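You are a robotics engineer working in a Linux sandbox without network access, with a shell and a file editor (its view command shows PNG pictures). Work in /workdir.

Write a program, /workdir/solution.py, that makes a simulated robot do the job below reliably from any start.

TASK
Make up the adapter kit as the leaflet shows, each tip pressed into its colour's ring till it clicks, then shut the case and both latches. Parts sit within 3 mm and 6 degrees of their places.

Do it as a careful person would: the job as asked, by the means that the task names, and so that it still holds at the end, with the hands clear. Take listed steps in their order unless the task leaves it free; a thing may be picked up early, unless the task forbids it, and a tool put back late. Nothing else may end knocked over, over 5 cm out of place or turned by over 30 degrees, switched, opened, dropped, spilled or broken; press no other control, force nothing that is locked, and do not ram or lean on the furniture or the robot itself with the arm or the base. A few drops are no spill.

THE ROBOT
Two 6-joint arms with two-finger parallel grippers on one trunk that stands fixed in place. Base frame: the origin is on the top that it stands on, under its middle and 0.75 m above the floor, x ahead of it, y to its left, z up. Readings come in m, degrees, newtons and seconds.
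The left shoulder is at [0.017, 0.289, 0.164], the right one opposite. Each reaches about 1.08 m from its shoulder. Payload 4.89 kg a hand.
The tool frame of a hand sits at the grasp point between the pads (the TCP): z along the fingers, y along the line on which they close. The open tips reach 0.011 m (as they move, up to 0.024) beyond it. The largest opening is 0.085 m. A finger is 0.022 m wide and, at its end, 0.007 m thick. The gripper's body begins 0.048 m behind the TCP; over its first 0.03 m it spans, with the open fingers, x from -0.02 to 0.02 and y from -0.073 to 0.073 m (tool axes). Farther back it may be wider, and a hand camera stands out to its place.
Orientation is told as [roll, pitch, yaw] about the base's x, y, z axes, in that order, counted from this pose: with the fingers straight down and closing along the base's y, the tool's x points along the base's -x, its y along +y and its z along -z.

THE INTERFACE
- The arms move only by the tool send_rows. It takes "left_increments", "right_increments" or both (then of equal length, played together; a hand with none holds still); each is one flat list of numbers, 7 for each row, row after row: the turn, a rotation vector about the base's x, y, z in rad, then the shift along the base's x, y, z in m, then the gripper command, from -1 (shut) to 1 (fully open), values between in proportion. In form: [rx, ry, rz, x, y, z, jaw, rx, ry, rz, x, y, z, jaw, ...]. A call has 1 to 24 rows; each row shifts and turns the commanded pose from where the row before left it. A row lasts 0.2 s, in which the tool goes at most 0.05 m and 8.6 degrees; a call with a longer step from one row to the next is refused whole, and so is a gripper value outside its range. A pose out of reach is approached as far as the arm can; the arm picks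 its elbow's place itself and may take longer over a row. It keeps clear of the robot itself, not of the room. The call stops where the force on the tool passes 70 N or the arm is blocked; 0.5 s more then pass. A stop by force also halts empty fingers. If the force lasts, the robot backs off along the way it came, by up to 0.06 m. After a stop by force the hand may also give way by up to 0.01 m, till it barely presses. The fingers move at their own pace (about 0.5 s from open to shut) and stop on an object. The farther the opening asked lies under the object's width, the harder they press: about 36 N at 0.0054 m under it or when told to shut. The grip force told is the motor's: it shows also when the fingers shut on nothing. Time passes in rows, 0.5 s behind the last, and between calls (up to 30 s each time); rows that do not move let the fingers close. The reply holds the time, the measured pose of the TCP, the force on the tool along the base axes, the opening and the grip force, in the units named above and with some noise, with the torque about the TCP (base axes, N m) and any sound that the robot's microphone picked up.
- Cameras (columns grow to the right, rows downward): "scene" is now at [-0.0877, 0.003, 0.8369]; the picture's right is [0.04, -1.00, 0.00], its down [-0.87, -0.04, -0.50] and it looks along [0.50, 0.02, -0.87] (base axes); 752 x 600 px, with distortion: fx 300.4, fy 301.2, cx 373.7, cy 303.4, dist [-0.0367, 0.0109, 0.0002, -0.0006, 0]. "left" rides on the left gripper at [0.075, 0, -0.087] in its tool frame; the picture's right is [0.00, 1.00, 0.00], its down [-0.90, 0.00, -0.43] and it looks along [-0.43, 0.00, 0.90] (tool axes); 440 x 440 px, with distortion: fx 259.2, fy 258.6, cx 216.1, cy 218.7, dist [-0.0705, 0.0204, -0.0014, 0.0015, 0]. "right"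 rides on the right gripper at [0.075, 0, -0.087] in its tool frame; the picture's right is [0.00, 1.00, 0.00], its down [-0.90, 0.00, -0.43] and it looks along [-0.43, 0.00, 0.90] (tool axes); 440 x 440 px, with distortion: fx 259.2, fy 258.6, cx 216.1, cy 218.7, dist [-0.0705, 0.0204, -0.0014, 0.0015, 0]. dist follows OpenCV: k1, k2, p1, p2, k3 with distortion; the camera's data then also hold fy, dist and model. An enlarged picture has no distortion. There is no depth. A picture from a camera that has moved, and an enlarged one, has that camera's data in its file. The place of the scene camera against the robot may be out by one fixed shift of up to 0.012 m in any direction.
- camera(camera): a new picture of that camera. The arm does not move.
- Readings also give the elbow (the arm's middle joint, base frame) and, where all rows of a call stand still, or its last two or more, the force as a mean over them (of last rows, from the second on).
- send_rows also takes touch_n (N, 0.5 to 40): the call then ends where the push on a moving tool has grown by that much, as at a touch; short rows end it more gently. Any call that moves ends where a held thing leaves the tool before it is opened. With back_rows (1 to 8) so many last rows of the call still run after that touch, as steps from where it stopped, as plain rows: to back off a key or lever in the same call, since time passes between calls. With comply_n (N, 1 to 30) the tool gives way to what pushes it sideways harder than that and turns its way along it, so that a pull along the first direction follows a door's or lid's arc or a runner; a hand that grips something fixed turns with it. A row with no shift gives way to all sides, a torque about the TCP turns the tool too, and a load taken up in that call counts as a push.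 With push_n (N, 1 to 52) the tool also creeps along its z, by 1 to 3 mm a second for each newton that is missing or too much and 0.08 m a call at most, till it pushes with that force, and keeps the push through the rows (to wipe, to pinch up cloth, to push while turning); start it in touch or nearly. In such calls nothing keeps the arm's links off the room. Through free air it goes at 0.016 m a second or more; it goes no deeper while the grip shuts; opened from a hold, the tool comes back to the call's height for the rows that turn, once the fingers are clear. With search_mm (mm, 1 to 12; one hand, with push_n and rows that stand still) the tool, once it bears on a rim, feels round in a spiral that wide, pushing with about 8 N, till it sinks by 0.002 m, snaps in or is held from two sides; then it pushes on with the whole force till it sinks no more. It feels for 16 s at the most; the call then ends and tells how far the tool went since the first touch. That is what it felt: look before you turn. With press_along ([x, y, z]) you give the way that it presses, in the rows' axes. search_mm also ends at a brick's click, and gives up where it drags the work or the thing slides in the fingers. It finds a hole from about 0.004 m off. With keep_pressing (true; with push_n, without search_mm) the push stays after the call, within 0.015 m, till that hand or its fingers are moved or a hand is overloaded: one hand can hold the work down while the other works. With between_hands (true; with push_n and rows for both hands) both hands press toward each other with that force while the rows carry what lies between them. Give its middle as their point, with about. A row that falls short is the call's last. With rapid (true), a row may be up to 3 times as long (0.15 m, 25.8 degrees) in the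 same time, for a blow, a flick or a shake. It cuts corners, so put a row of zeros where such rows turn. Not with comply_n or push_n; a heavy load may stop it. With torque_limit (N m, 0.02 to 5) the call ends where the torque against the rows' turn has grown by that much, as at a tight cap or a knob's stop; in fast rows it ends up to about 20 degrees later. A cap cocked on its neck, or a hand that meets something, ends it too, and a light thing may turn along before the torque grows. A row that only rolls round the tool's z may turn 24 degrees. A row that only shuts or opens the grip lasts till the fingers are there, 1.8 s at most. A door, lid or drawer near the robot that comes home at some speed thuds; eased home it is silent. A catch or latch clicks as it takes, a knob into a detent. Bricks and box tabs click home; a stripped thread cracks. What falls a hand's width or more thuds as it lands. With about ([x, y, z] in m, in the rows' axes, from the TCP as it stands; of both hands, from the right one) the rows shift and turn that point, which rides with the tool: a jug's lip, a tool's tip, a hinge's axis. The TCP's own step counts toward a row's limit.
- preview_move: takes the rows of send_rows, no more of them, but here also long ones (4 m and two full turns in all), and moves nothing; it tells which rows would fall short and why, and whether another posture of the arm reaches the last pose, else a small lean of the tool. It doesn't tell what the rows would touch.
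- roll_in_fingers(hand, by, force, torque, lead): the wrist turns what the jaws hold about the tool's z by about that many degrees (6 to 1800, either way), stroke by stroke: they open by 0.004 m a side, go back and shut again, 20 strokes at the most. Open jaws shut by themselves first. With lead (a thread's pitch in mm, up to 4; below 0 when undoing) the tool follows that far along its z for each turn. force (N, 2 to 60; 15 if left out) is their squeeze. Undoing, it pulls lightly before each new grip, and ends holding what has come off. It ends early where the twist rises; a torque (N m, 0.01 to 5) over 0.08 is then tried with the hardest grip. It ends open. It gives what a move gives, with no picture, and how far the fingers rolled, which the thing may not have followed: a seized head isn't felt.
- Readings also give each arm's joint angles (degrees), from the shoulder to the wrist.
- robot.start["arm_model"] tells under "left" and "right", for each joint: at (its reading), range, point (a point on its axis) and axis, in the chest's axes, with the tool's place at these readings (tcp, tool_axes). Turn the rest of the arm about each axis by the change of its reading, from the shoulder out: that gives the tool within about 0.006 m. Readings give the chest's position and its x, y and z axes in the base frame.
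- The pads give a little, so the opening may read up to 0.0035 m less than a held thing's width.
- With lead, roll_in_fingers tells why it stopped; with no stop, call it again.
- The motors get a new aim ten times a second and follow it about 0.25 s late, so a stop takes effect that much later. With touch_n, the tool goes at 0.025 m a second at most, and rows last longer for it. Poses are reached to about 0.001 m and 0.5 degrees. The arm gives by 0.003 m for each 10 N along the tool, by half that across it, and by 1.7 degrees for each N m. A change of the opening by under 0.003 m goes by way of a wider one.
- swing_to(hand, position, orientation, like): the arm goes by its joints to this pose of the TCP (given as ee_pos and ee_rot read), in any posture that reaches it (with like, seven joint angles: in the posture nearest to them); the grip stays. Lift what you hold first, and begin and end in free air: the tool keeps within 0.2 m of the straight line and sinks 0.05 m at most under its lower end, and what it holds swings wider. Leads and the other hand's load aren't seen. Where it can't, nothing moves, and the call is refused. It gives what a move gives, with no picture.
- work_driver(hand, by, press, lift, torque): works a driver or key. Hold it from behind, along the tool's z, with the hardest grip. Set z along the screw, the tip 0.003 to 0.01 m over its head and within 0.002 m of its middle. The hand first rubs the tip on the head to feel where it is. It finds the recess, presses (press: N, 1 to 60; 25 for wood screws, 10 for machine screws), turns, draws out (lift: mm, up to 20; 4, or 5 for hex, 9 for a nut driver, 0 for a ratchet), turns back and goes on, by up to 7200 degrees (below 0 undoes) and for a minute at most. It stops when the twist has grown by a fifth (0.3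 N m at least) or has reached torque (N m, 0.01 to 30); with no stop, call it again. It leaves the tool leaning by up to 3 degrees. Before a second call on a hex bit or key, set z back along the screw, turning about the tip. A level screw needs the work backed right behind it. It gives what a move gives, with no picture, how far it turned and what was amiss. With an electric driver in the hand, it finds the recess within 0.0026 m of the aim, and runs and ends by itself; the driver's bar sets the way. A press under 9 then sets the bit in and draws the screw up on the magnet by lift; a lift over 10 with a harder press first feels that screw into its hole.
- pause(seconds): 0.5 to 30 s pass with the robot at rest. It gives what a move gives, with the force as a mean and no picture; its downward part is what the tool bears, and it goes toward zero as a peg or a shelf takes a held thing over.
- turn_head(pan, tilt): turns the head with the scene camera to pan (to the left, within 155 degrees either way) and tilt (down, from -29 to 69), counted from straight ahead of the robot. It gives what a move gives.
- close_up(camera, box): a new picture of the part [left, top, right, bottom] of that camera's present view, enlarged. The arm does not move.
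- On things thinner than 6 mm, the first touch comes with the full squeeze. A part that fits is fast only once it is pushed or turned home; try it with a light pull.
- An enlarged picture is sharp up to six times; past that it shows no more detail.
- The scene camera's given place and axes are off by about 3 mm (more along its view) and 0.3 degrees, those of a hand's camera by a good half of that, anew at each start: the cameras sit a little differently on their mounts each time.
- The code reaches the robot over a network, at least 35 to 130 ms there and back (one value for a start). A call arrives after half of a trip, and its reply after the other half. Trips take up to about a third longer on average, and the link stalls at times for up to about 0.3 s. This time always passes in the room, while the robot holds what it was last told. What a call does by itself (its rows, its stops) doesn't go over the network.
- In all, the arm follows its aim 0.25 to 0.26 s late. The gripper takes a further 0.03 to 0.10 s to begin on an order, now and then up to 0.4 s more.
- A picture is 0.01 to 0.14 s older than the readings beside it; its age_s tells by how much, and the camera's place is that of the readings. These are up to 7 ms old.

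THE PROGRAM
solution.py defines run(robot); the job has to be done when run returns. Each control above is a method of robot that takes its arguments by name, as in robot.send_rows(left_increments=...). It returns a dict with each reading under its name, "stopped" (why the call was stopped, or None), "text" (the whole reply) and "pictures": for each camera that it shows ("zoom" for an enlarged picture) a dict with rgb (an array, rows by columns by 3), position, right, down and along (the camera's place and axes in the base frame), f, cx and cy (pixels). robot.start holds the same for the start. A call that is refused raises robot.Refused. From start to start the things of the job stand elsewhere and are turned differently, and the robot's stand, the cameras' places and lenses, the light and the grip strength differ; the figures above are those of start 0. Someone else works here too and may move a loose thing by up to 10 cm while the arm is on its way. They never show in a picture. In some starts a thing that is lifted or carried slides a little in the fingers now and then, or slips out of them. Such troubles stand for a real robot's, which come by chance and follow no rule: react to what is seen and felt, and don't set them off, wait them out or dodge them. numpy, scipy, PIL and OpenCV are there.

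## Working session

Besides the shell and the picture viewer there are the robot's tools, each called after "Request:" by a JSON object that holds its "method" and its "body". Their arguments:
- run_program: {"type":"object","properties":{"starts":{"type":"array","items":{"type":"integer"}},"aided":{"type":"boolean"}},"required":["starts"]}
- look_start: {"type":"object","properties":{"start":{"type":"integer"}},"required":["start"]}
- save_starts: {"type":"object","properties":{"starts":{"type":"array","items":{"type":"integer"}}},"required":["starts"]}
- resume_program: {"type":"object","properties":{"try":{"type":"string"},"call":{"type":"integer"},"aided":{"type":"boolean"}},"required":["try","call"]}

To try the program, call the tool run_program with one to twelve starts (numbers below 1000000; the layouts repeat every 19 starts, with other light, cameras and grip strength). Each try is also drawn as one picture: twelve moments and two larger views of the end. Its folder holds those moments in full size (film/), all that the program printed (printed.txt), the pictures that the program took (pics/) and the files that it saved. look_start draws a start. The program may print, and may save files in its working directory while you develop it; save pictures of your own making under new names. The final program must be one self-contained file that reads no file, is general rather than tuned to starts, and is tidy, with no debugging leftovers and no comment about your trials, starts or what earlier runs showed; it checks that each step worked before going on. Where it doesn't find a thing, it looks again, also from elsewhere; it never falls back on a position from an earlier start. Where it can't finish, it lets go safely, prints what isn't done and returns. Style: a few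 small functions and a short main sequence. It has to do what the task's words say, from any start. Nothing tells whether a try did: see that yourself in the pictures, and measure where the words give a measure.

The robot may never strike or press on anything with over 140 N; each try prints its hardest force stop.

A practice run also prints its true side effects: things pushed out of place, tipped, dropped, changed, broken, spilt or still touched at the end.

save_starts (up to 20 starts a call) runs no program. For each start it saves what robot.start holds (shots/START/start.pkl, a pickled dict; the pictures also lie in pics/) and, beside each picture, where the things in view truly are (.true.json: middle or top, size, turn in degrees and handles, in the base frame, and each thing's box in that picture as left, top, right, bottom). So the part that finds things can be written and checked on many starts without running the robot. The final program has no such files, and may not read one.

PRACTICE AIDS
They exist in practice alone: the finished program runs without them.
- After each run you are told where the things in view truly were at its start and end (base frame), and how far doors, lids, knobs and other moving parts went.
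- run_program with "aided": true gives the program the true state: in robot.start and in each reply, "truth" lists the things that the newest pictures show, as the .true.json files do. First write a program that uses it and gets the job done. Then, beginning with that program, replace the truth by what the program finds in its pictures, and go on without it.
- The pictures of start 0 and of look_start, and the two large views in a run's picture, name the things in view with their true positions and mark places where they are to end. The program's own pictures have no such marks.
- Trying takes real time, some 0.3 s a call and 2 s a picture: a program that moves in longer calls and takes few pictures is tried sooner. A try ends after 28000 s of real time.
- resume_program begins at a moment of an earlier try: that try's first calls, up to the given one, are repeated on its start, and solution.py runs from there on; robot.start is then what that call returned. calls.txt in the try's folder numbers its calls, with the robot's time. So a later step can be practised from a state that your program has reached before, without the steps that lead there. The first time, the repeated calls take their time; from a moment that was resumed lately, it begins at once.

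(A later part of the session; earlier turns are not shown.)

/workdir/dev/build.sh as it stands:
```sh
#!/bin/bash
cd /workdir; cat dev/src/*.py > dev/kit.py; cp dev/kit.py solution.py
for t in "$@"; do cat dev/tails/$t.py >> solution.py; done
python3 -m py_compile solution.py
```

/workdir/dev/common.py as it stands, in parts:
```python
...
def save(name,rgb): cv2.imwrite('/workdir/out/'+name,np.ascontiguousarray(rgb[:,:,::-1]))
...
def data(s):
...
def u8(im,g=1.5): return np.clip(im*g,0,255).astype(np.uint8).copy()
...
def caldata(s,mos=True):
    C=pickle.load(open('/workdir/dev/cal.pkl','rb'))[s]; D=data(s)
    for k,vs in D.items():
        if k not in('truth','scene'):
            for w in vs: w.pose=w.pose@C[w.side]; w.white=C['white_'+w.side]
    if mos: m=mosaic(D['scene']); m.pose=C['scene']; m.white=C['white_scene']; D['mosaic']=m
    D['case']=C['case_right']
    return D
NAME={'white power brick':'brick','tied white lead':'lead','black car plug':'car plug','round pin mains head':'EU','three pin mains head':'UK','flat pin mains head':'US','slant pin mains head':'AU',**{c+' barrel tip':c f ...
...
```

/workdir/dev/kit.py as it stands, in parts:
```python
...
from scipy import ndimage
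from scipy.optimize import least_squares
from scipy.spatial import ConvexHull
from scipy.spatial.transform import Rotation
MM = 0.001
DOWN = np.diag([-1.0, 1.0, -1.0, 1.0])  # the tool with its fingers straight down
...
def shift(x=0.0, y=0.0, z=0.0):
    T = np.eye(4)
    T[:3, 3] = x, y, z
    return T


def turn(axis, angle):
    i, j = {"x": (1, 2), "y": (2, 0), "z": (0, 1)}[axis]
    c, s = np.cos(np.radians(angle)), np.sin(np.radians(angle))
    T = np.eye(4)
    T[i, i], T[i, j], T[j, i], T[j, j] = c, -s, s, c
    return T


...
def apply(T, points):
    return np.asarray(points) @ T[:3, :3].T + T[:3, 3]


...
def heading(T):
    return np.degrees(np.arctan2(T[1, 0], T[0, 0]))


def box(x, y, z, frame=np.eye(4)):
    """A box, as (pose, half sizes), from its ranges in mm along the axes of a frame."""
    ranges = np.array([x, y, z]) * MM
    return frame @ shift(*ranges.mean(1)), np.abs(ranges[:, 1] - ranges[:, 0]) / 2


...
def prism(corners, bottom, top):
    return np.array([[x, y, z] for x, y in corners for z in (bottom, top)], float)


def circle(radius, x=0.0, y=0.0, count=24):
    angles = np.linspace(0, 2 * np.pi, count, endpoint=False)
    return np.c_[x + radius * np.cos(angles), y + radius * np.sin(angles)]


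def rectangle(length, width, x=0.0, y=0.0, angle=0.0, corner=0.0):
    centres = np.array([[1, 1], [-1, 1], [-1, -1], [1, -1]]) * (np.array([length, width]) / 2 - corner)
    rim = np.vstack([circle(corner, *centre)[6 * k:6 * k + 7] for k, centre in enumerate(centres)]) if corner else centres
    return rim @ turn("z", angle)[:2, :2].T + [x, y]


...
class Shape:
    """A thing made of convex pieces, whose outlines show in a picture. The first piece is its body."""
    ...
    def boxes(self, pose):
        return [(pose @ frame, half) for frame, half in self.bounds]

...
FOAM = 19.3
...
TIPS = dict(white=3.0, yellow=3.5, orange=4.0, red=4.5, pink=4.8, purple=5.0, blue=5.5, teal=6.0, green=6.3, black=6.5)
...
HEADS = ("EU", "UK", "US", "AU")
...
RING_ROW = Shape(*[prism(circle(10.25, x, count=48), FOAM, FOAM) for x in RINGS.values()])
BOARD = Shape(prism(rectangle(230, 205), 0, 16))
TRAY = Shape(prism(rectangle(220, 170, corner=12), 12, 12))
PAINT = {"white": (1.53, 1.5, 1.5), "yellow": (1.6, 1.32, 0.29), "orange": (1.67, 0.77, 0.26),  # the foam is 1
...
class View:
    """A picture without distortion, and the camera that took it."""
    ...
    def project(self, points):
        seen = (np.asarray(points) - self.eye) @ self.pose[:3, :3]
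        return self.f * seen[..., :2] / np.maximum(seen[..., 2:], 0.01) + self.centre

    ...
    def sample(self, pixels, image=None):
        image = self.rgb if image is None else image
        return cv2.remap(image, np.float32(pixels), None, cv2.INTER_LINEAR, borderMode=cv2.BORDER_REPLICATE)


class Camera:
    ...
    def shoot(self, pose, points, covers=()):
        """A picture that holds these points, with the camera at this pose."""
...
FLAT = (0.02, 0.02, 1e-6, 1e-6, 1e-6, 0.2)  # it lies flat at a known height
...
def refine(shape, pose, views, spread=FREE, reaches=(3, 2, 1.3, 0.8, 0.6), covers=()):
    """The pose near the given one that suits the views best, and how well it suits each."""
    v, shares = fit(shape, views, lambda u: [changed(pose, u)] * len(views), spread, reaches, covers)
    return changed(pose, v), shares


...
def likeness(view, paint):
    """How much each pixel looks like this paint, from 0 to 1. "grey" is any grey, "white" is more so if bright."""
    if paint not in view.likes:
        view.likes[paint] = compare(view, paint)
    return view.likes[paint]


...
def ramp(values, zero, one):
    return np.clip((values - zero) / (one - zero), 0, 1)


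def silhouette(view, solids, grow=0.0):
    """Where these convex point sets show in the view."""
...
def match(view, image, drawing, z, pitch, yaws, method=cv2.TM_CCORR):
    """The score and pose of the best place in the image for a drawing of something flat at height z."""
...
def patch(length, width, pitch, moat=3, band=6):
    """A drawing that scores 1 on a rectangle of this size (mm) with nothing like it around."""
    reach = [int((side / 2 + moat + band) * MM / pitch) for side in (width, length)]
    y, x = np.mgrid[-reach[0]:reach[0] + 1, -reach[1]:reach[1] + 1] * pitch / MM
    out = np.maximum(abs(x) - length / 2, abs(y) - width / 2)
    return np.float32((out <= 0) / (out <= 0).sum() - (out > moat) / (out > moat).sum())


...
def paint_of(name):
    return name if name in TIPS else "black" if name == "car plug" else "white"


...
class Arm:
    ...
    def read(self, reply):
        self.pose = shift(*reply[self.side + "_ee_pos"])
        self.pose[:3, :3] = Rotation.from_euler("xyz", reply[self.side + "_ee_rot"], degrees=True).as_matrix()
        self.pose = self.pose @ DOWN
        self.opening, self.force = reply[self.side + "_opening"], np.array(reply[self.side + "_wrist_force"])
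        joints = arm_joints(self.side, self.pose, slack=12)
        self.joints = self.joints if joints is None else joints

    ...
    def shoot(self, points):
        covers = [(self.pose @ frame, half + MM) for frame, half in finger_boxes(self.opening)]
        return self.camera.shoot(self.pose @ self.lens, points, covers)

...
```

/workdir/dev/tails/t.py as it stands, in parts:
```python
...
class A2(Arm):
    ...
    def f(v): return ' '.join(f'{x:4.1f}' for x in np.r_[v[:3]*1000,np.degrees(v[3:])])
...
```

View /workdir/out/o.png

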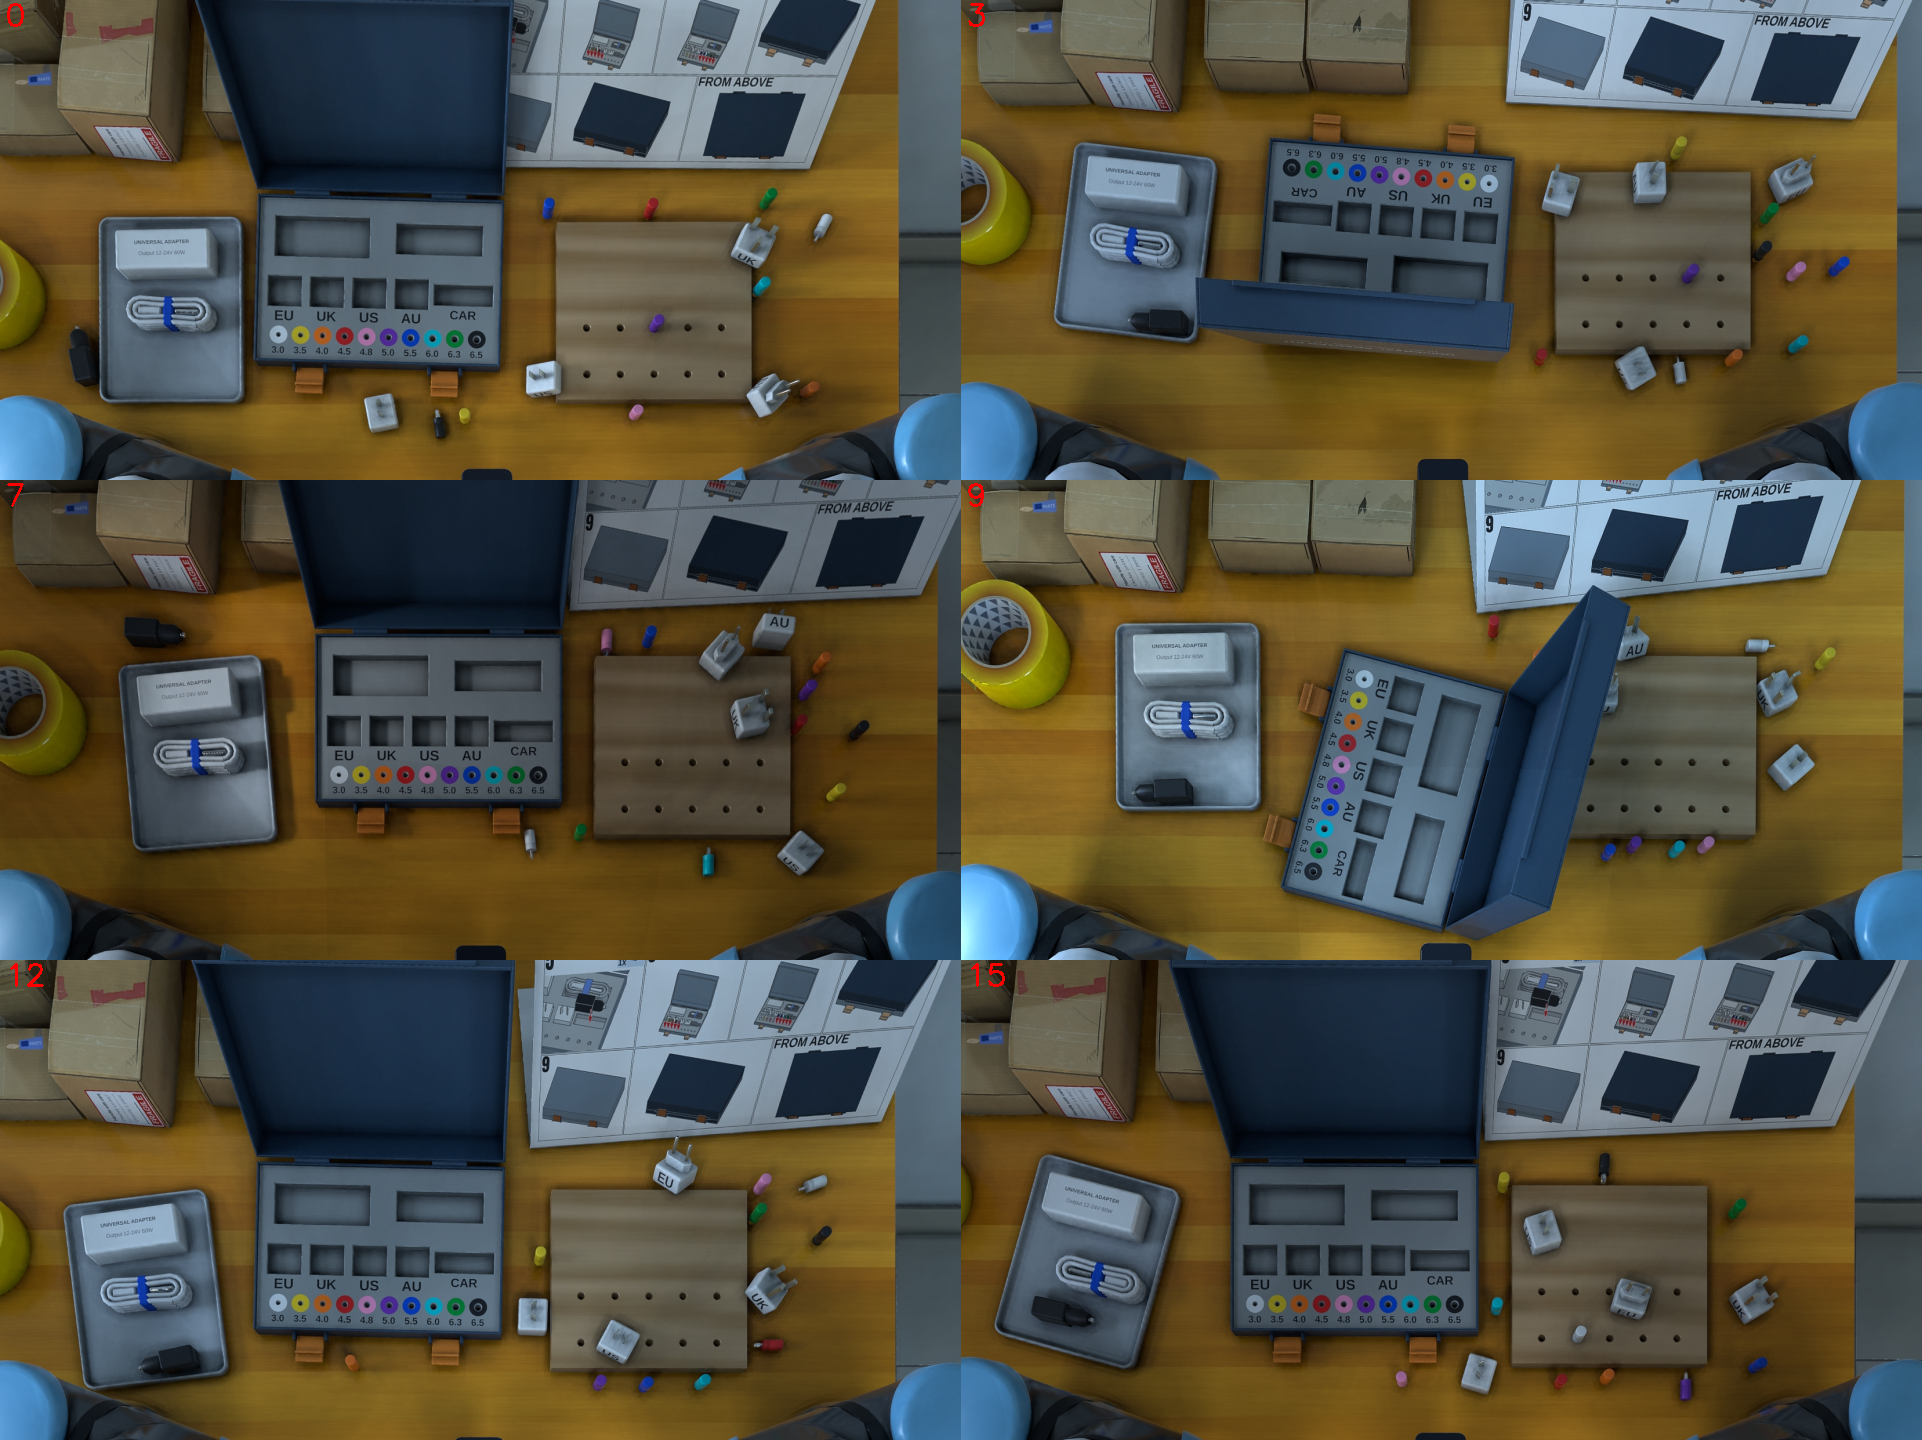

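```bash
cd /workdir/dev; cat ../out/eval.txt; python3 - <<'E'
from common import *
for s in range(19):
    T=data(s)['truth']
    print(s,' | '.join(f"{NAME[k]} {np.round(np.array(t['centre'])*1000).astype(int).tolist()} t{t['tilt']}" for k,t in T.items() if k in NAME and NAME[k] in('brick','lead','car plug')), '|| ',' '.join(f"{NAME[k]}:{t['tilt']}" for k,t in T.items() if k in NAME and t['tilt']>3 and NAME[k] not in('brick','lead','car plug')), len(T))
E
```

```text
brick 17 score [0.55 0.58 0.68] err med [-0.  -0.2  0.1] mad [0.3, 0.2, 0.0] t 2.4
   7 brick brick 0.57 [-1.4  4.7  4.3] tilt 0/0 dy -0 lead 0.27
   13 brick brick 0.61 [-0.  -7.5  0.1] tilt 0/0 dy 0 lead 0.45
lead 18 score [0.43 0.46 0.5 ] err med [ 0.2 -0.  -0. ] mad [0.4, 0.3, 0.0] t 3.2
   2 lead lead 0.46 [ 0.2 -0.7 -2.6] tilt 3/0 dy 0 lead 0.14
   17 lead lead 0.43 [ 1.7  0.3 -4. ] tilt 0/0 dy 0 lead 0.27
car plug 17 score [0.4  0.53 0.62] err med [-0.  -0.5 -0.5] mad [0.3, 0.4, 0.0] t 2.1
   3 car plug car plug 0.40 [-1.3 -2.  -4.5] tilt 0/0 dy 1 lead 0.13
('EU', 'UK', 'US', 'AU') 70 score [0.   0.69 0.77] err med [-0.  -0.1 -0.3] mad [0.2, 0.2, 0.4] t 4.1
   9 EU AU 0.04 [11.2  4.8 15.8] tilt 48/0 dy -3 lead 0.00
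   9 US AU 0.59 [-0.   0.1 -0.2] tilt 1/0 dy 0 lead 0.00
   15 EU EU 0.00 [-11.8 -12.7   9.6] tilt 80/0 dy 61 lead 0.00

real	3m35.634s
user	6m56.654s
sys	0m1.932s
0 brick [346, 375, 19] t0 | lead [277, 371, 16] t0 | car plug [231, 480, 12] t0 ||  US:30 white:90 black:90 EU:24 19
1 brick [349, 355, 19] t0 | lead [277, 371, 16] t0 | car plug [193, 477, 12] t0 ||  AU:33 white:90 purple:90 17
2 brick [398, 320, 19] t0 | lead [327, 347, 16] t0 | car plug [258, 345, 16] t0 ||  AU:28 white:90 17
3 brick [416, 360, 19] t0 | lead [347, 364, 16] t0 | car plug [257, 339, 16] t0 ||  US:21 white:90 18
4 brick [396, 325, 19] t0 | lead [479, 278, 12] t0 | car plug [199, 407, 12] t0 ||  EU:60 US:28 UK:20 white:90 purple:90 yellow:90 17
5 brick [350, 314, 19] t0 | lead [206, 434, 12] t0 | car plug [271, 347, 16] t0 ||  white:90 EU:21 19
6 brick [382, 343, 19] t0 | lead [313, 342, 16] t0 | car plug [481, 277, 12] t0 ||  EU:29 white:90 purple:90 US:28 18
7 brick [383, 342, 19] t0 | lead [315, 332, 16] t0 | car plug [463, 384, 12] t0 ||  AU:90 white:90 pink:90 teal:90 16
8 brick [430, 329, 19] t0 | lead [361, 325, 16] t0 | car plug [301, 334, 16] t0 ||  EU:24 UK:31 white:90 purple:90 18
9 brick [425, 309, 19] t0 | lead [356, 304, 16] t0 | car plug [270, 336, 16] t0 ||  AU:31 white:90 green:90 17
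10 brick [346, 375, 19] t0 | lead [277, 371, 16] t0 | car plug [431, 330, 12] t0 ||  EU:33 white:90 17
11 brick [390, 334, 19] t0 | lead [323, 350, 16] t0 | car plug [245, 333, 16] t0 ||  white:90 blue:90 green:90 teal:90 17
12 brick [329, 402, 19] t0 | lead [261, 390, 16] t0 | car plug [180, 366, 16] t0 ||  EU:23 UK:21 white:90 red:90 17
13 brick [333, 376, 19] t0 | lead [218, 405, 16] t0 | car plug [419, 306, 12] t0 ||  EU:27 white:90 17
14 brick [358, 404, 19] t0 | lead [289, 400, 16] t0 | car plug [206, 283, 12] t0 ||  EU:25 UK:28 white:90 19
15 brick [355, 402, 19] t0 | lead [272, 398, 16] t0 | car plug [232, 441, 16] t0 ||  black:90 purple:90 18
16 brick [423, 433, 15] t0 | lead [266, 386, 16] t0 | car plug [207, 398, 16] t0 ||  white:90 pink:90 18
17 brick [401, 369, 19] t0 | lead [298, 338, 16] t0 | car plug [219, 423, 12] t0 ||  AU:29 17
18 brick [430, 402, 19] t0 | car plug [281, 356, 16] t0 | lead [293, 495, 12] t0 ||  AU:29 pink:90 teal:90 white:90 19
```

```bash
cd /workdir/dev
cat > src/36_survey.py <<'E'


# ---------------------------------------------------------------- surveying the table

def overview(camera):
    """The table as the scene camera sees it, laid together from enlarged pictures and seen from above."""
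    eye, pitch = camera.whole.eye, 0.7 * MM
    rows, columns = np.mgrid[:int(0.58 / pitch), :int(1.16 / pitch)]
    ground = np.stack([0.66 - rows * pitch, 0.58 - columns * pitch, 0 * rows], -1)
    view = View(0 * ground, shift(*eye) @ turn("z", 90) @ DOWN, eye[2] / pitch, np.array([0.58 - eye[1], 0.66 - eye[0]]) / pitch)
    tiles = [camera.shoot(camera.whole.pose, prism(rectangle(0.3, 0.39, x, y), 0, 0))
             for x in (0.21, 0.5) for y in (-0.385, 0, 0.385)]
    for border, tile in itertools.product((-6, 0), tiles):
        pixels = tile.project(ground)
        inside = tile.inside(pixels, border)
        view.rgb[inside] = tile.sample(pixels)[inside]
    return view


def case_boxes(case, lid):
    """The case's lower half with its latches, and the five sides of its lid."""
    hinge = case @ shift(0, 0.1665, 0.022) @ turn("x", -lid)
    return ([box((-143, 143), (-31, 163), (0, FOAM), case), box((-145, 145), (159, 172), (0, 27), case),
             box((-145, 145), (-33, -28), (0, 22), case)]
            + [box((s * 140, s * 145), (-33, 163), (0, 22), case) for s in (-1, 1)]
            + [box((x - 17, x + 17), (-69, -31), (0, 20), case) for x in (-80, 80)],
            [box((-146, 146), (-199, 0), (38, 43), hinge)]
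            + [box((-146, 146), y, (0, 43), hinge) for y in ((-8, 0), (-203, -194))]
            + [box((s * 140, s * 146), (-199, 0), (0, 43), hinge) for s in (-1, 1)])


def corners(boxes):
    return [apply(frame, half * list(itertools.product((-1, 1), repeat=3))) for frame, half in boxes]


def find_stands(view, case):
    """The poses of the board and of the tray."""
    lower, lid = case_boxes(case, 108)
    poses = []
    for shape, paint in ((BOARD, "board"), (TRAY, "grey")):
        like = likeness(view, paint) * ramp(view.bright, 0.3, 0.5)
        like[silhouette(view, corners(lid))] = 0.3
        like[silhouette(view, corners(lower))] = 0
        length, width, _ = np.ptp(shape.points, axis=0) / MM
        top = shape.points[:, 2].max()
        _, pose = match(view, like, patch(length, width, 5 * MM, 5, 20), top, 5 * MM, range(0, 180, 4))
        poses.append(refine(shape, shift(z=-top) @ pose, [view], FLAT, (8, 6, 4, 2.5, 1.5, 1), lid)[0])
    return poses


def stand_boxes(board, tray):
    rim = [((-111, 111), (s * 81, s * 86)) for s in (-1, 1)] + [((s * 106, s * 111), (-86, 86)) for s in (-1, 1)]
    return ([box((-115.5, 115.5), (-103, 103), (0, 16), board), box((-108, 108), (-83, 83), (0, 4), tray)]
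            + [box(x, y, (0, 12.5), tray) for x, y in rim])


def find_clutter(view, boxes):
    """Where the view shows big things other than the table and these boxes."""
    known = silhouette(view, corners(boxes), 6 * MM)
    strange = ndimage.binary_opening((likeness(view, "wood") < 0.5) & ~known, iterations=3)[::6, ::6]
    nearest = ndimage.distance_transform_edt(known[::6, ::6], return_distances=False, return_indices=True)
    strange = ndimage.binary_closing(np.pad(strange, 20, "edge"), iterations=2)
    strange = ndimage.binary_opening(strange, np.ones((15, 15)))[20:-20, 20:-20]
    return strange[tuple(nearest)]


def spot(view, name, taken):
    """The score and rough pose of the likeliest place of a part, outside the pixels that are taken."""
    like = likeness(view, paint_of(name))
    if name in TIPS:
        return match(view, like * ~taken, patch(19, 11, MM, 3, 4), 19 * MM, MM, range(0, 180, 30))
    if name in HEADS:
        return match(view, like * ~taken, patch(38, 34, 2 * MM, 8, 6), 19 * MM, 2 * MM, range(0, 90, 30))
    if name == "car plug":
        return match(view, like * ~taken, patch(60, 24, 2 * MM, 5, 6), 16 * MM, 2 * MM, range(0, 180, 10))
E
python3 - <<'E'
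import re
p='/workdir/dev/src/10_geometry.py'; s=open(p).read(); s=s.replace("from scipy.optimize import least_squares\n",""); open(p,'w').write(s)
E
./build.sh; cat > /tmp/t1.py <<'E'
import sys; sys.path.insert(0,'/workdir/dev')
from common import *
from kit import *
ims=[]
for s in range(19):
    D=caldata(s); m=D['mosaic']; case=D['case']
    B,T=find_stands(m,case)
    lo,lid=case_boxes(case,108)
    o=[]
    for sh,P in((BOARD,B),(TRAY,T)):
        r=[]
        for ax in(0,1):
            sc=[]
            for d in np.arange(-6,6.1,1):
                k=np.ones(3); k[ax]=1+d*MM/np.ptp(sh.points[:,ax]); S=Shape(sh.pieces[0]*k/MM)
                sc.append((refine(S,P,[m],FLAT,(2,1),lid)[1][0],d))
            r.append((round(max(sc)[0],2),max(sc)[1]))
        o.append(np.round(r,2).tolist())
    print(s,o)
    cl=find_clutter(m,lo+lid+stand_boxes(B,T))
    im=u8(m.rgb,1.3); big=cv2.resize(np.uint8(cl),None,fx=6,fy=6,interpolation=0)[:im.shape[0],:im.shape[1]]>0
    im[big]=im[big]*0.6+[100,0,0]
    for c in corners(lo+lid+stand_boxes(B,T)): cv2.polylines(im,[cv2.convexHull(np.int32(m.project(c)))],True,(0,255,0),2)
    im=cv2.resize(im,None,fx=0.29,fy=0.29,interpolation=cv2.INTER_AREA); cv2.putText(im,str(s),(5,25),0,1,(255,255,0),2); ims.append(im)
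save('o.png',tile(ims,4))
E
rm -f ../out/o.png; python3 /tmp/t1.py
```

```text
0 [[[0.83, 0.0], [0.83, 0.0]], [[0.77, 0.0], [0.85, 3.0]]]
1 [[[0.81, 0.0], [0.81, 0.0]], [[0.84, 0.0], [0.84, 0.0]]]
2 [[[0.65, 0.0], [0.82, -1.0]], [[0.81, -3.0], [0.79, 3.0]]]
3 [[[0.61, 0.0], [0.79, -1.0]], [[0.83, 3.0], [0.78, -3.0]]]
4 [[[0.65, 0.0], [0.85, -1.0]], [[0.88, -3.0], [0.87, 0.0]]]
5 [[[0.7, 0.0], [0.89, -1.0]], [[0.74, 0.0], [0.88, 3.0]]]
6 [[[0.82, 0.0], [0.82, 0.0]], [[0.79, 1.0], [0.7, 3.0]]]
7 [[[0.65, 0.0], [0.65, 2.0]], [[0.72, 1.0], [0.78, 2.0]]]
8 [[[0.67, -2.0], [0.8, -1.0]], [[0.83, 0.0], [0.85, 2.0]]]
9 [[[0.58, -3.0], [0.55, 0.0]], [[0.76, 0.0], [0.85, 2.0]]]
10 [[[0.84, 0.0], [0.84, 0.0]], [[0.86, 0.0], [0.88, 3.0]]]
11 [[[0.62, 0.0], [0.74, 6.0]], [[0.62, 2.0], [0.74, 4.0]]]
12 [[[0.87, 0.0], [0.87, 0.0]], [[0.73, -3.0], [0.81, 3.0]]]
13 [[[0.83, 0.0], [0.83, 0.0]], [[0.73, 1.0], [0.8, 3.0]]]
14 [[[0.69, -1.0], [0.77, -1.0]], [[0.77, 0.0], [0.88, 3.0]]]
15 [[[0.88, -2.0], [0.8, 0.0]], [[0.73, -5.0], [0.72, -2.0]]]
16 [[[0.61, -1.0], [0.68, 6.0]], [[0.87, -3.0], [0.86, 0.0]]]
17 [[[0.64, 0.0], [0.67, 5.0]], [[0.75, -2.0], [0.8, 1.0]]]
18 [[[0.67, -2.0], [0.66, -2.0]], [[0.82, -3.0], [0.77, 0.0]]]
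```

View /workdir/out/o.png

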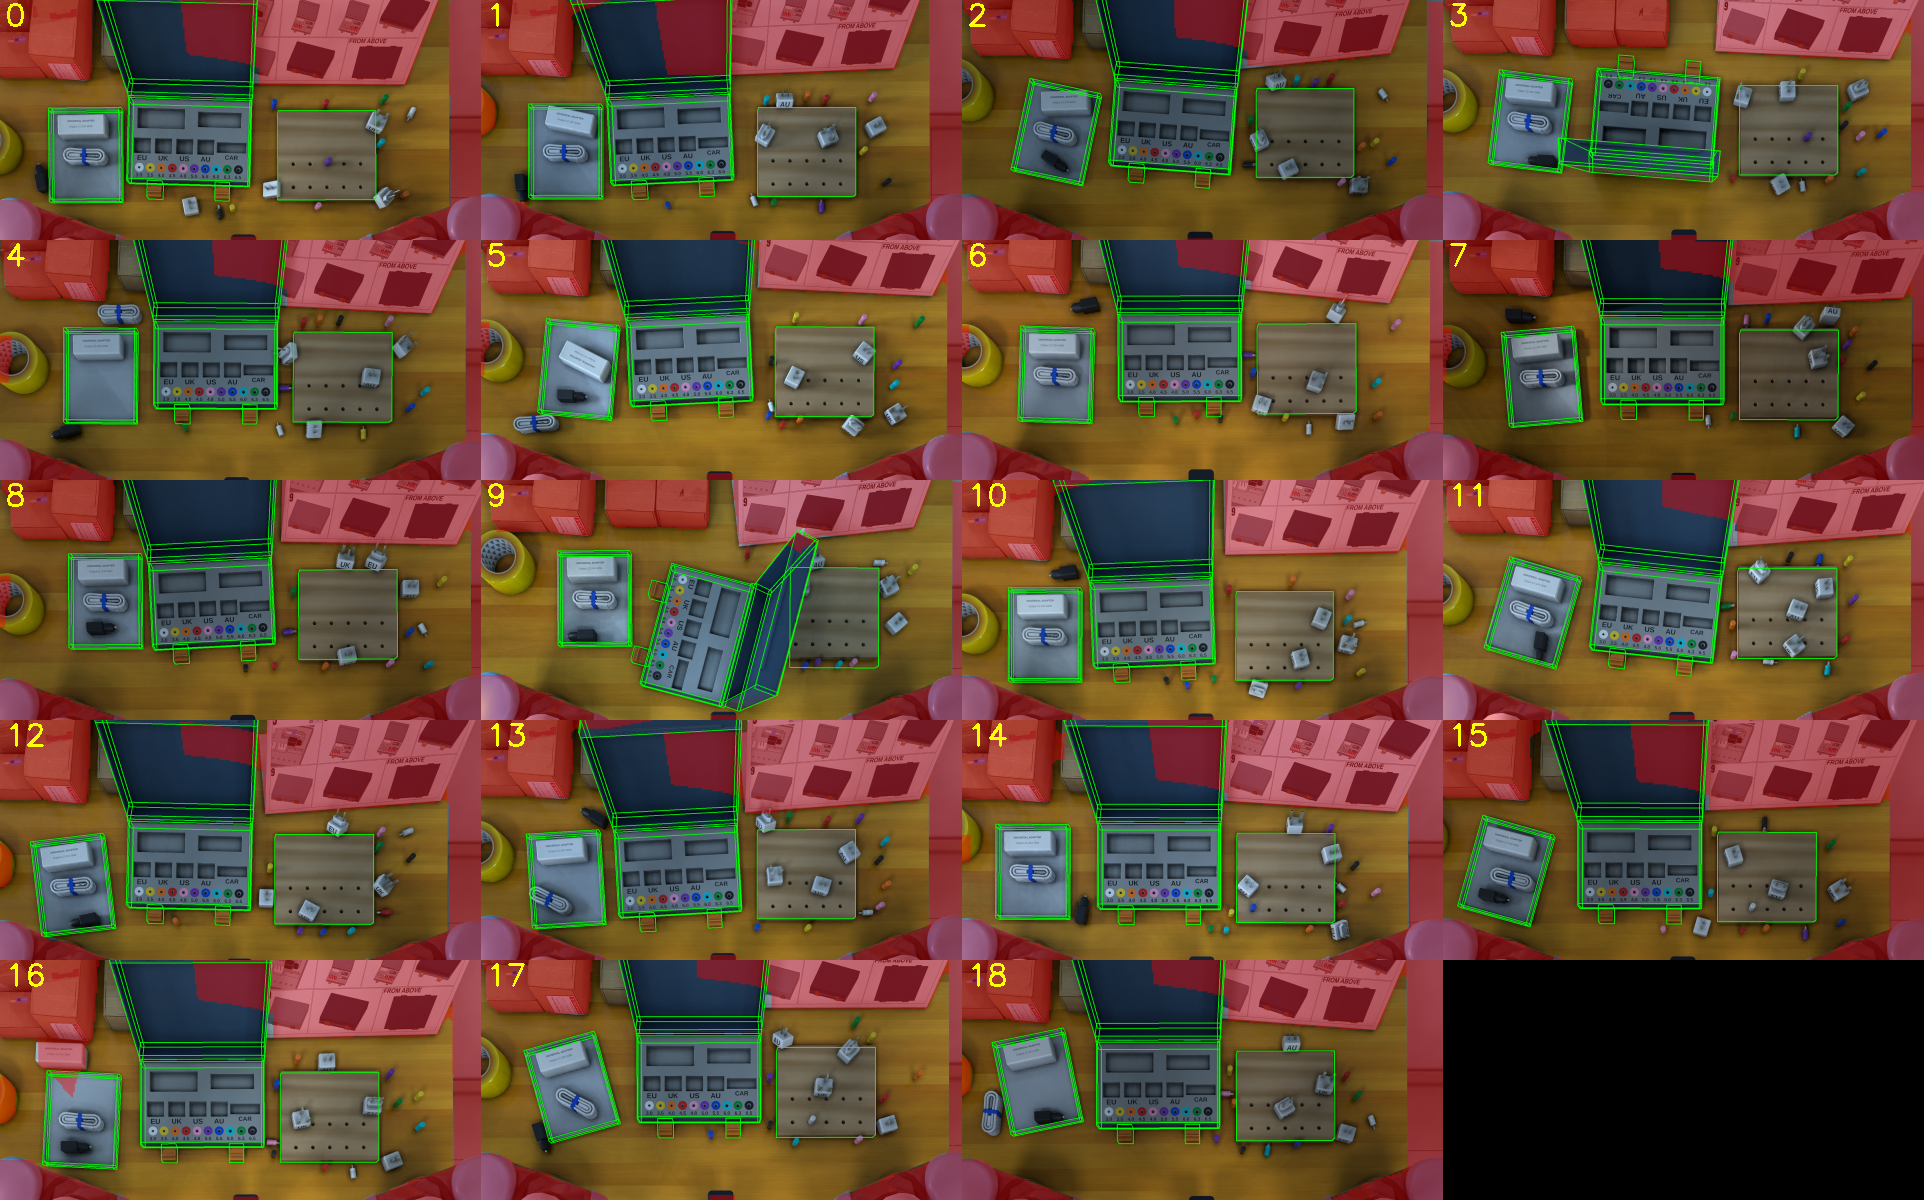

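```bash
cd /workdir/dev; cat > /tmp/t2.py <<'E'
import sys; sys.path.insert(0,'/workdir/dev')
from common import *
from kit import *
ims=[]
for s in (0,1,6,12):
    D=caldata(s); m=D['mosaic']; case=D['case']
    B,T=find_stands(m,case)
    if B[0,1]<0: B=B@turn('z',180)
    X,Y=np.meshgrid(np.arange(-125,125,.25),np.arange(-112,112,.25))
    im=m.sample(m.project(apply(B,np.stack([X,Y,0*X+16],-1)*MM)))
    g=im.sum(2); dark=g<0.55*cv2.medianBlur(np.uint8(g/3),61)*3.0
    l,n=ndimage.label(dark); r=[]
    for k in range(1,n+1):
        a=(l==k).sum()/16
        if 20<a<70: r.append((round(X[l==k].mean(),1),round(Y[l==k].mean(),1),round((a/np.pi)**.5,1)))
    print(s,np.array(r).tolist())
    likeness(m,'wood'); d=np.minimum(m.apart['wood'],m.apart['shade'])
    ims+=[cv2.resize(u8(m.rgb,1.3),None,fx=.4,fy=.4),cv2.resize(u8(np.dstack([d]*3),1500),None,fx=.4,fy=.4)]
save('o.png',tile(ims,2))
E
rm -f ../out/o.png; python3 /tmp/t2.py
```

```text
0 [[117.6, -87.5, 4.3], [-80.3, -78.2, 4.1], [-40.7, -78.0, 4.0], [79.1, -78.0, 3.9], [-0.8, -78.0, 3.9], [39.1, -78.0, 3.9], [-118.9, -57.9, 2.8], [-80.6, -23.1, 4.0], [-40.7, -23.1, 4.0], [39.5, -23.0, 4.1], [79.2, -22.9, 4.0], [117.2, 44.1, 3.5], [113.9, 56.5, 2.6], [-5.8, 104.9, 3.1]]
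1 [[-0.7, -78.0, 3.9], [39.3, -78.0, 3.9], [79.2, -78.0, 3.9], [-80.7, -78.1, 3.9], [-40.7, -78.1, 3.9], [-0.7, -23.1, 4.0], [-80.7, -23.1, 3.9], [-40.7, -23.1, 3.9], [39.3, -23.0, 3.9], [79.2, -22.9, 4.0], [-76.0, 106.0, 3.4], [-31.4, 104.8, 3.0], [-96.1, 105.2, 3.9], [-58.7, 108.6, 2.9], [-46.7, 108.3, 2.9]]
6 [[116.0, -82.5, 3.5], [-80.6, -79.2, 4.0], [-40.7, -79.2, 4.0], [-0.8, -79.2, 3.9], [39.2, -79.2, 3.9], [79.1, -79.0, 3.9], [-80.5, -24.2, 3.9], [-40.7, -24.1, 3.9], [-0.9, -24.0, 3.8], [79.2, -23.8, 3.9], [-119.4, 31.1, 2.5], [61.2, 104.5, 3.8], [78.2, 104.5, 2.8]]
12 [[-80.4, -77.9, 4.0], [-0.1, -77.9, 4.0], [39.5, -77.8, 4.0], [79.3, -77.8, 4.0], [117.1, -30.8, 4.1], [-80.4, -23.0, 3.9], [-40.4, -23.0, 3.9], [39.4, -22.9, 3.9], [-0.5, -23.0, 3.9], [79.4, -22.8, 4.0], [117.3, -3.3, 4.5], [-118.6, 29.1, 4.7], [47.2, 104.7, 3.8], [12.9, 104.3, 3.6], [23.6, 108.4, 2.6]]
```

View /workdir/out/o.png

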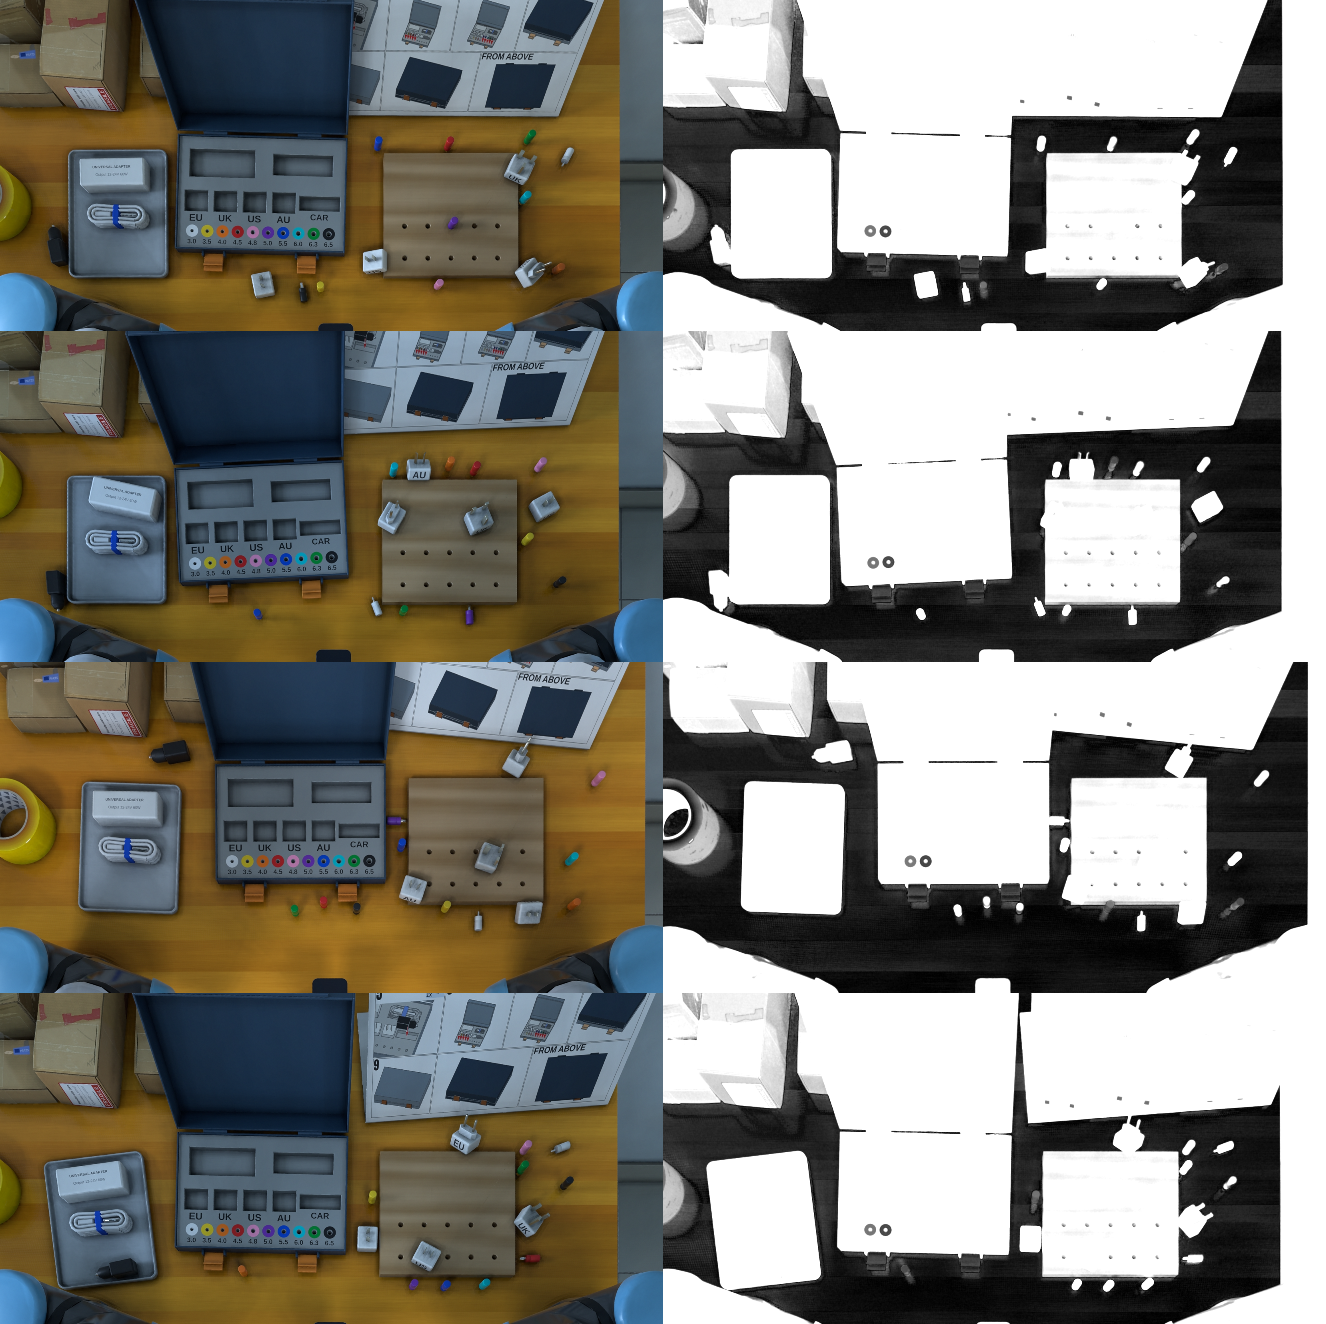

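```bash
cd /workdir/dev; python3 - <<'E'
p='/workdir/dev/src/20_kit.py'; s=open(p).read()
s=s.replace("BOARD = Shape(prism(rectangle(230, 205), 0, 16))\n","HOLES = list(itertools.product((-80, -40, 0, 40, 80), (-77.5, -22.5)))\nBOARD = Shape(prism(rectangle(230, 205), 0, 16), *[prism(circle(4, x, y), 16, 16) for x, y in HOLES])\n")
open(p,'w').write(s)
p='/workdir/dev/src/36_survey.py'; s=open(p).read()
s=s.replace("""range(0, 180, 4))
        poses.append(refine(shape, shift(z=-top) @ pose, [view], FLAT, (8, 6, 4, 2.5, 1.5, 1), lid)[0])
""","""range(0, 180, 4))
        starts = [shift(x, y, -top) @ pose @ turn("z", spin) for spin in (0, 180)
                  for x, y in itertools.product((-0.012, 0, 0.012), repeat=2)]
        fits = [refine(shape, start, [view], FLAT, (8, 5, 3, 2, 1.3, 1), lid) for start in starts]
        poses.append(max(fits, key=lambda f: f[1])[0])
""")
a=s.index("def find_clutter"); 
s=s[:a]+'''def find_clutter(view, boxes):
    """Where the view, at every sixth pixel, shows big things other than the table and these boxes."""
    known = silhouette(view, corners(boxes), 5 * MM)[::6, ::6]
    strange = (np.minimum(view.apart["wood"], view.apart["shade"]) > 0.055)[::6, ::6] & ~known
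    strange = ndimage.binary_opening(np.pad(strange, 20, "edge"), np.ones((3, 3)))
    strange = ndimage.binary_opening(strange, circle_mask(8))[20:-20, 20:-20]
    return strange[tuple(ndimage.distance_transform_edt(known, return_distances=False, return_indices=True))]


def circle_mask(radius):
    return np.hypot(*np.mgrid[-radius:radius + 1, -radius:radius + 1]) < radius + 0.5


def spot(view, name, free):
    """The score and rough pose of the likeliest place of a part, among the pixels that are free."""
    like = likeness(view, "blue" if name == "lead" else paint_of(name)) * free
    if name in TIPS:
        return match(view, like, patch(19, 11, MM, 3, 4), 19 * MM, MM, range(0, 180, 30))
    if name in HEADS:
        return match(view, like, patch(38, 34, 2 * MM, 8, 6), 19 * MM, 2 * MM, range(0, 90, 30))
    if name == "car plug":
        return match(view, like, patch(60, 24, 2 * MM, 5, 6), 16 * MM, 2 * MM, range(0, 180, 10))
    if name == "lead":  # by its blue tie
        return match(view, like, patch(9, 32, MM, 2, 5), 22 * MM, MM, range(0, 180, 15))
    top = likeness(view, "grey") * free * np.sqrt(view.bright)
    return match(view, top + 0.02 * view.bright, patch(106, 42, 2 * MM, 2, 5), 32 * MM, 2 * MM, range(0, 180, 5), cv2.TM_CCOEFF_NORMED)
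'''
open(p,'w').write(s)
E
./build.sh; cat > /tmp/t1.py <<'E'
import sys; sys.path.insert(0,'/workdir/dev')
from common import *
from kit import *
from multiprocessing import Pool
cv2.setNumThreads(1)
def one(s):
    D=caldata(s); m=D['mosaic']; case=D['case']; TR={NAME[k]:np.array(t['centre']) for k,t in D['truth'].items() if k in NAME}
    B,T=find_stands(m,case)
    lo,lid=case_boxes(case,108); known=lo+lid+stand_boxes(B,T)
    cl=find_clutter(m,known); big=np.kron(cl,np.ones((6,6)))[:m.rgb.shape[0],:m.rgb.shape[1]]>0
    im=u8(m.rgb,1.3); out=[]
    free=~silhouette(m,corners(lo+lid),2*MM)
    for n in ['lead','brick','car plug',*HEADS,*TIPS]:
        sc,P=spot(m,n,free&~big if n not in('lead','brick') else free)
        if n=='brick' or n=='lead': pass
        cands=[k for k in TR if k==n or (k in HEADS and n in HEADS)]
        e,k=min([(np.linalg.norm((TR[k]-P[:3,3])[:2]),k) for k in cands],default=(9,None))
        if e>0.015 or sc<0.4: out.append(f"{n} {sc:.2f} e{e*1000:.0f}")
        sz={'lead':(52,19),'brick':(57,25),'car plug':(35,14)}.get(n,(26,26) if n in HEADS else (10,10))
        bx=box((-sz[0],sz[0]),(-sz[1],sz[1]),(-15,10),P)
        cv2.putText(im,n[:3],tuple(int(x) for x in m.project(P[:3,3])),0,1,(255,255,255),2)
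        if e<0.015: free&=~silhouette(m,corners([bx])); known.append(bx)
        if n=='brick': cl=find_clutter(m,known); big=np.kron(cl,np.ones((6,6)))[:m.rgb.shape[0],:m.rgb.shape[1]]>0
    im[big]=im[big]*0.6+[100,0,0]
    for c in corners(stand_boxes(B,T)): cv2.polylines(im,[cv2.convexHull(np.int32(m.project(c)))],True,(0,255,0),2)
    im=cv2.resize(im,None,fx=0.29,fy=0.29,interpolation=cv2.INTER_AREA); cv2.putText(im,str(s),(5,25),0,1,(255,255,0),2)
    print(s,round(heading(B)),out,flush=True); return im
save('o.png',tile(Pool(2).map(one,range(19),1),4))
E
rm -f ../out/o.png; time python3 /tmp/t1.py
```

```text
0 -90 ['brick 0.91 e381', 'black 0.86 e75']
1 -90 ['brick 1.00 e383', 'black 0.75 e9000']
3 -90 ['brick 1.00 e551']
2 -90 ['brick 0.87 e425', 'AU 0.52 e436', 'black 0.96 e9000']
5 -90 ['brick 0.93 e362', 'blue 0.16 e1', 'black 0.79 e289']
4 -90 ['brick 1.00 e415', 'black 0.64 e9000']
6 -90 ['car plug 0.88 e486', 'black 0.74 e146']
7 -90 ['green 0.65 e9000', 'black 0.68 e9000']
9 180 ['US 0.47 e424', 'AU 0.47 e424', 'orange 0.21 e642', 'green 0.00 e545', 'black 0.73 e9000']
8 -90 ['brick 0.95 e425', 'black 0.85 e118']
11 -90 ['black 0.77 e9000']
10 -90 ['black 0.84 e9000']
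12 -90 ['brick 1.00 e386', 'black 0.64 e9000']
13 -90 ['brick 1.00 e488', 'yellow 0.80 e797', 'black 0.82 e9000']
14 -90 []
15 -90 ['brick 0.98 e439']
16 -90 ['brick 0.95 e1053', 'AU 0.65 e625', 'black 0.83 e129']
17 -90 ['brick 1.00 e416', 'black 0.77 e9000']
18 -90 ['brick 0.78 e526', 'black 0.64 e158']
real	0m34.351s
user	1m1.519s
sys	0m3.425s
```

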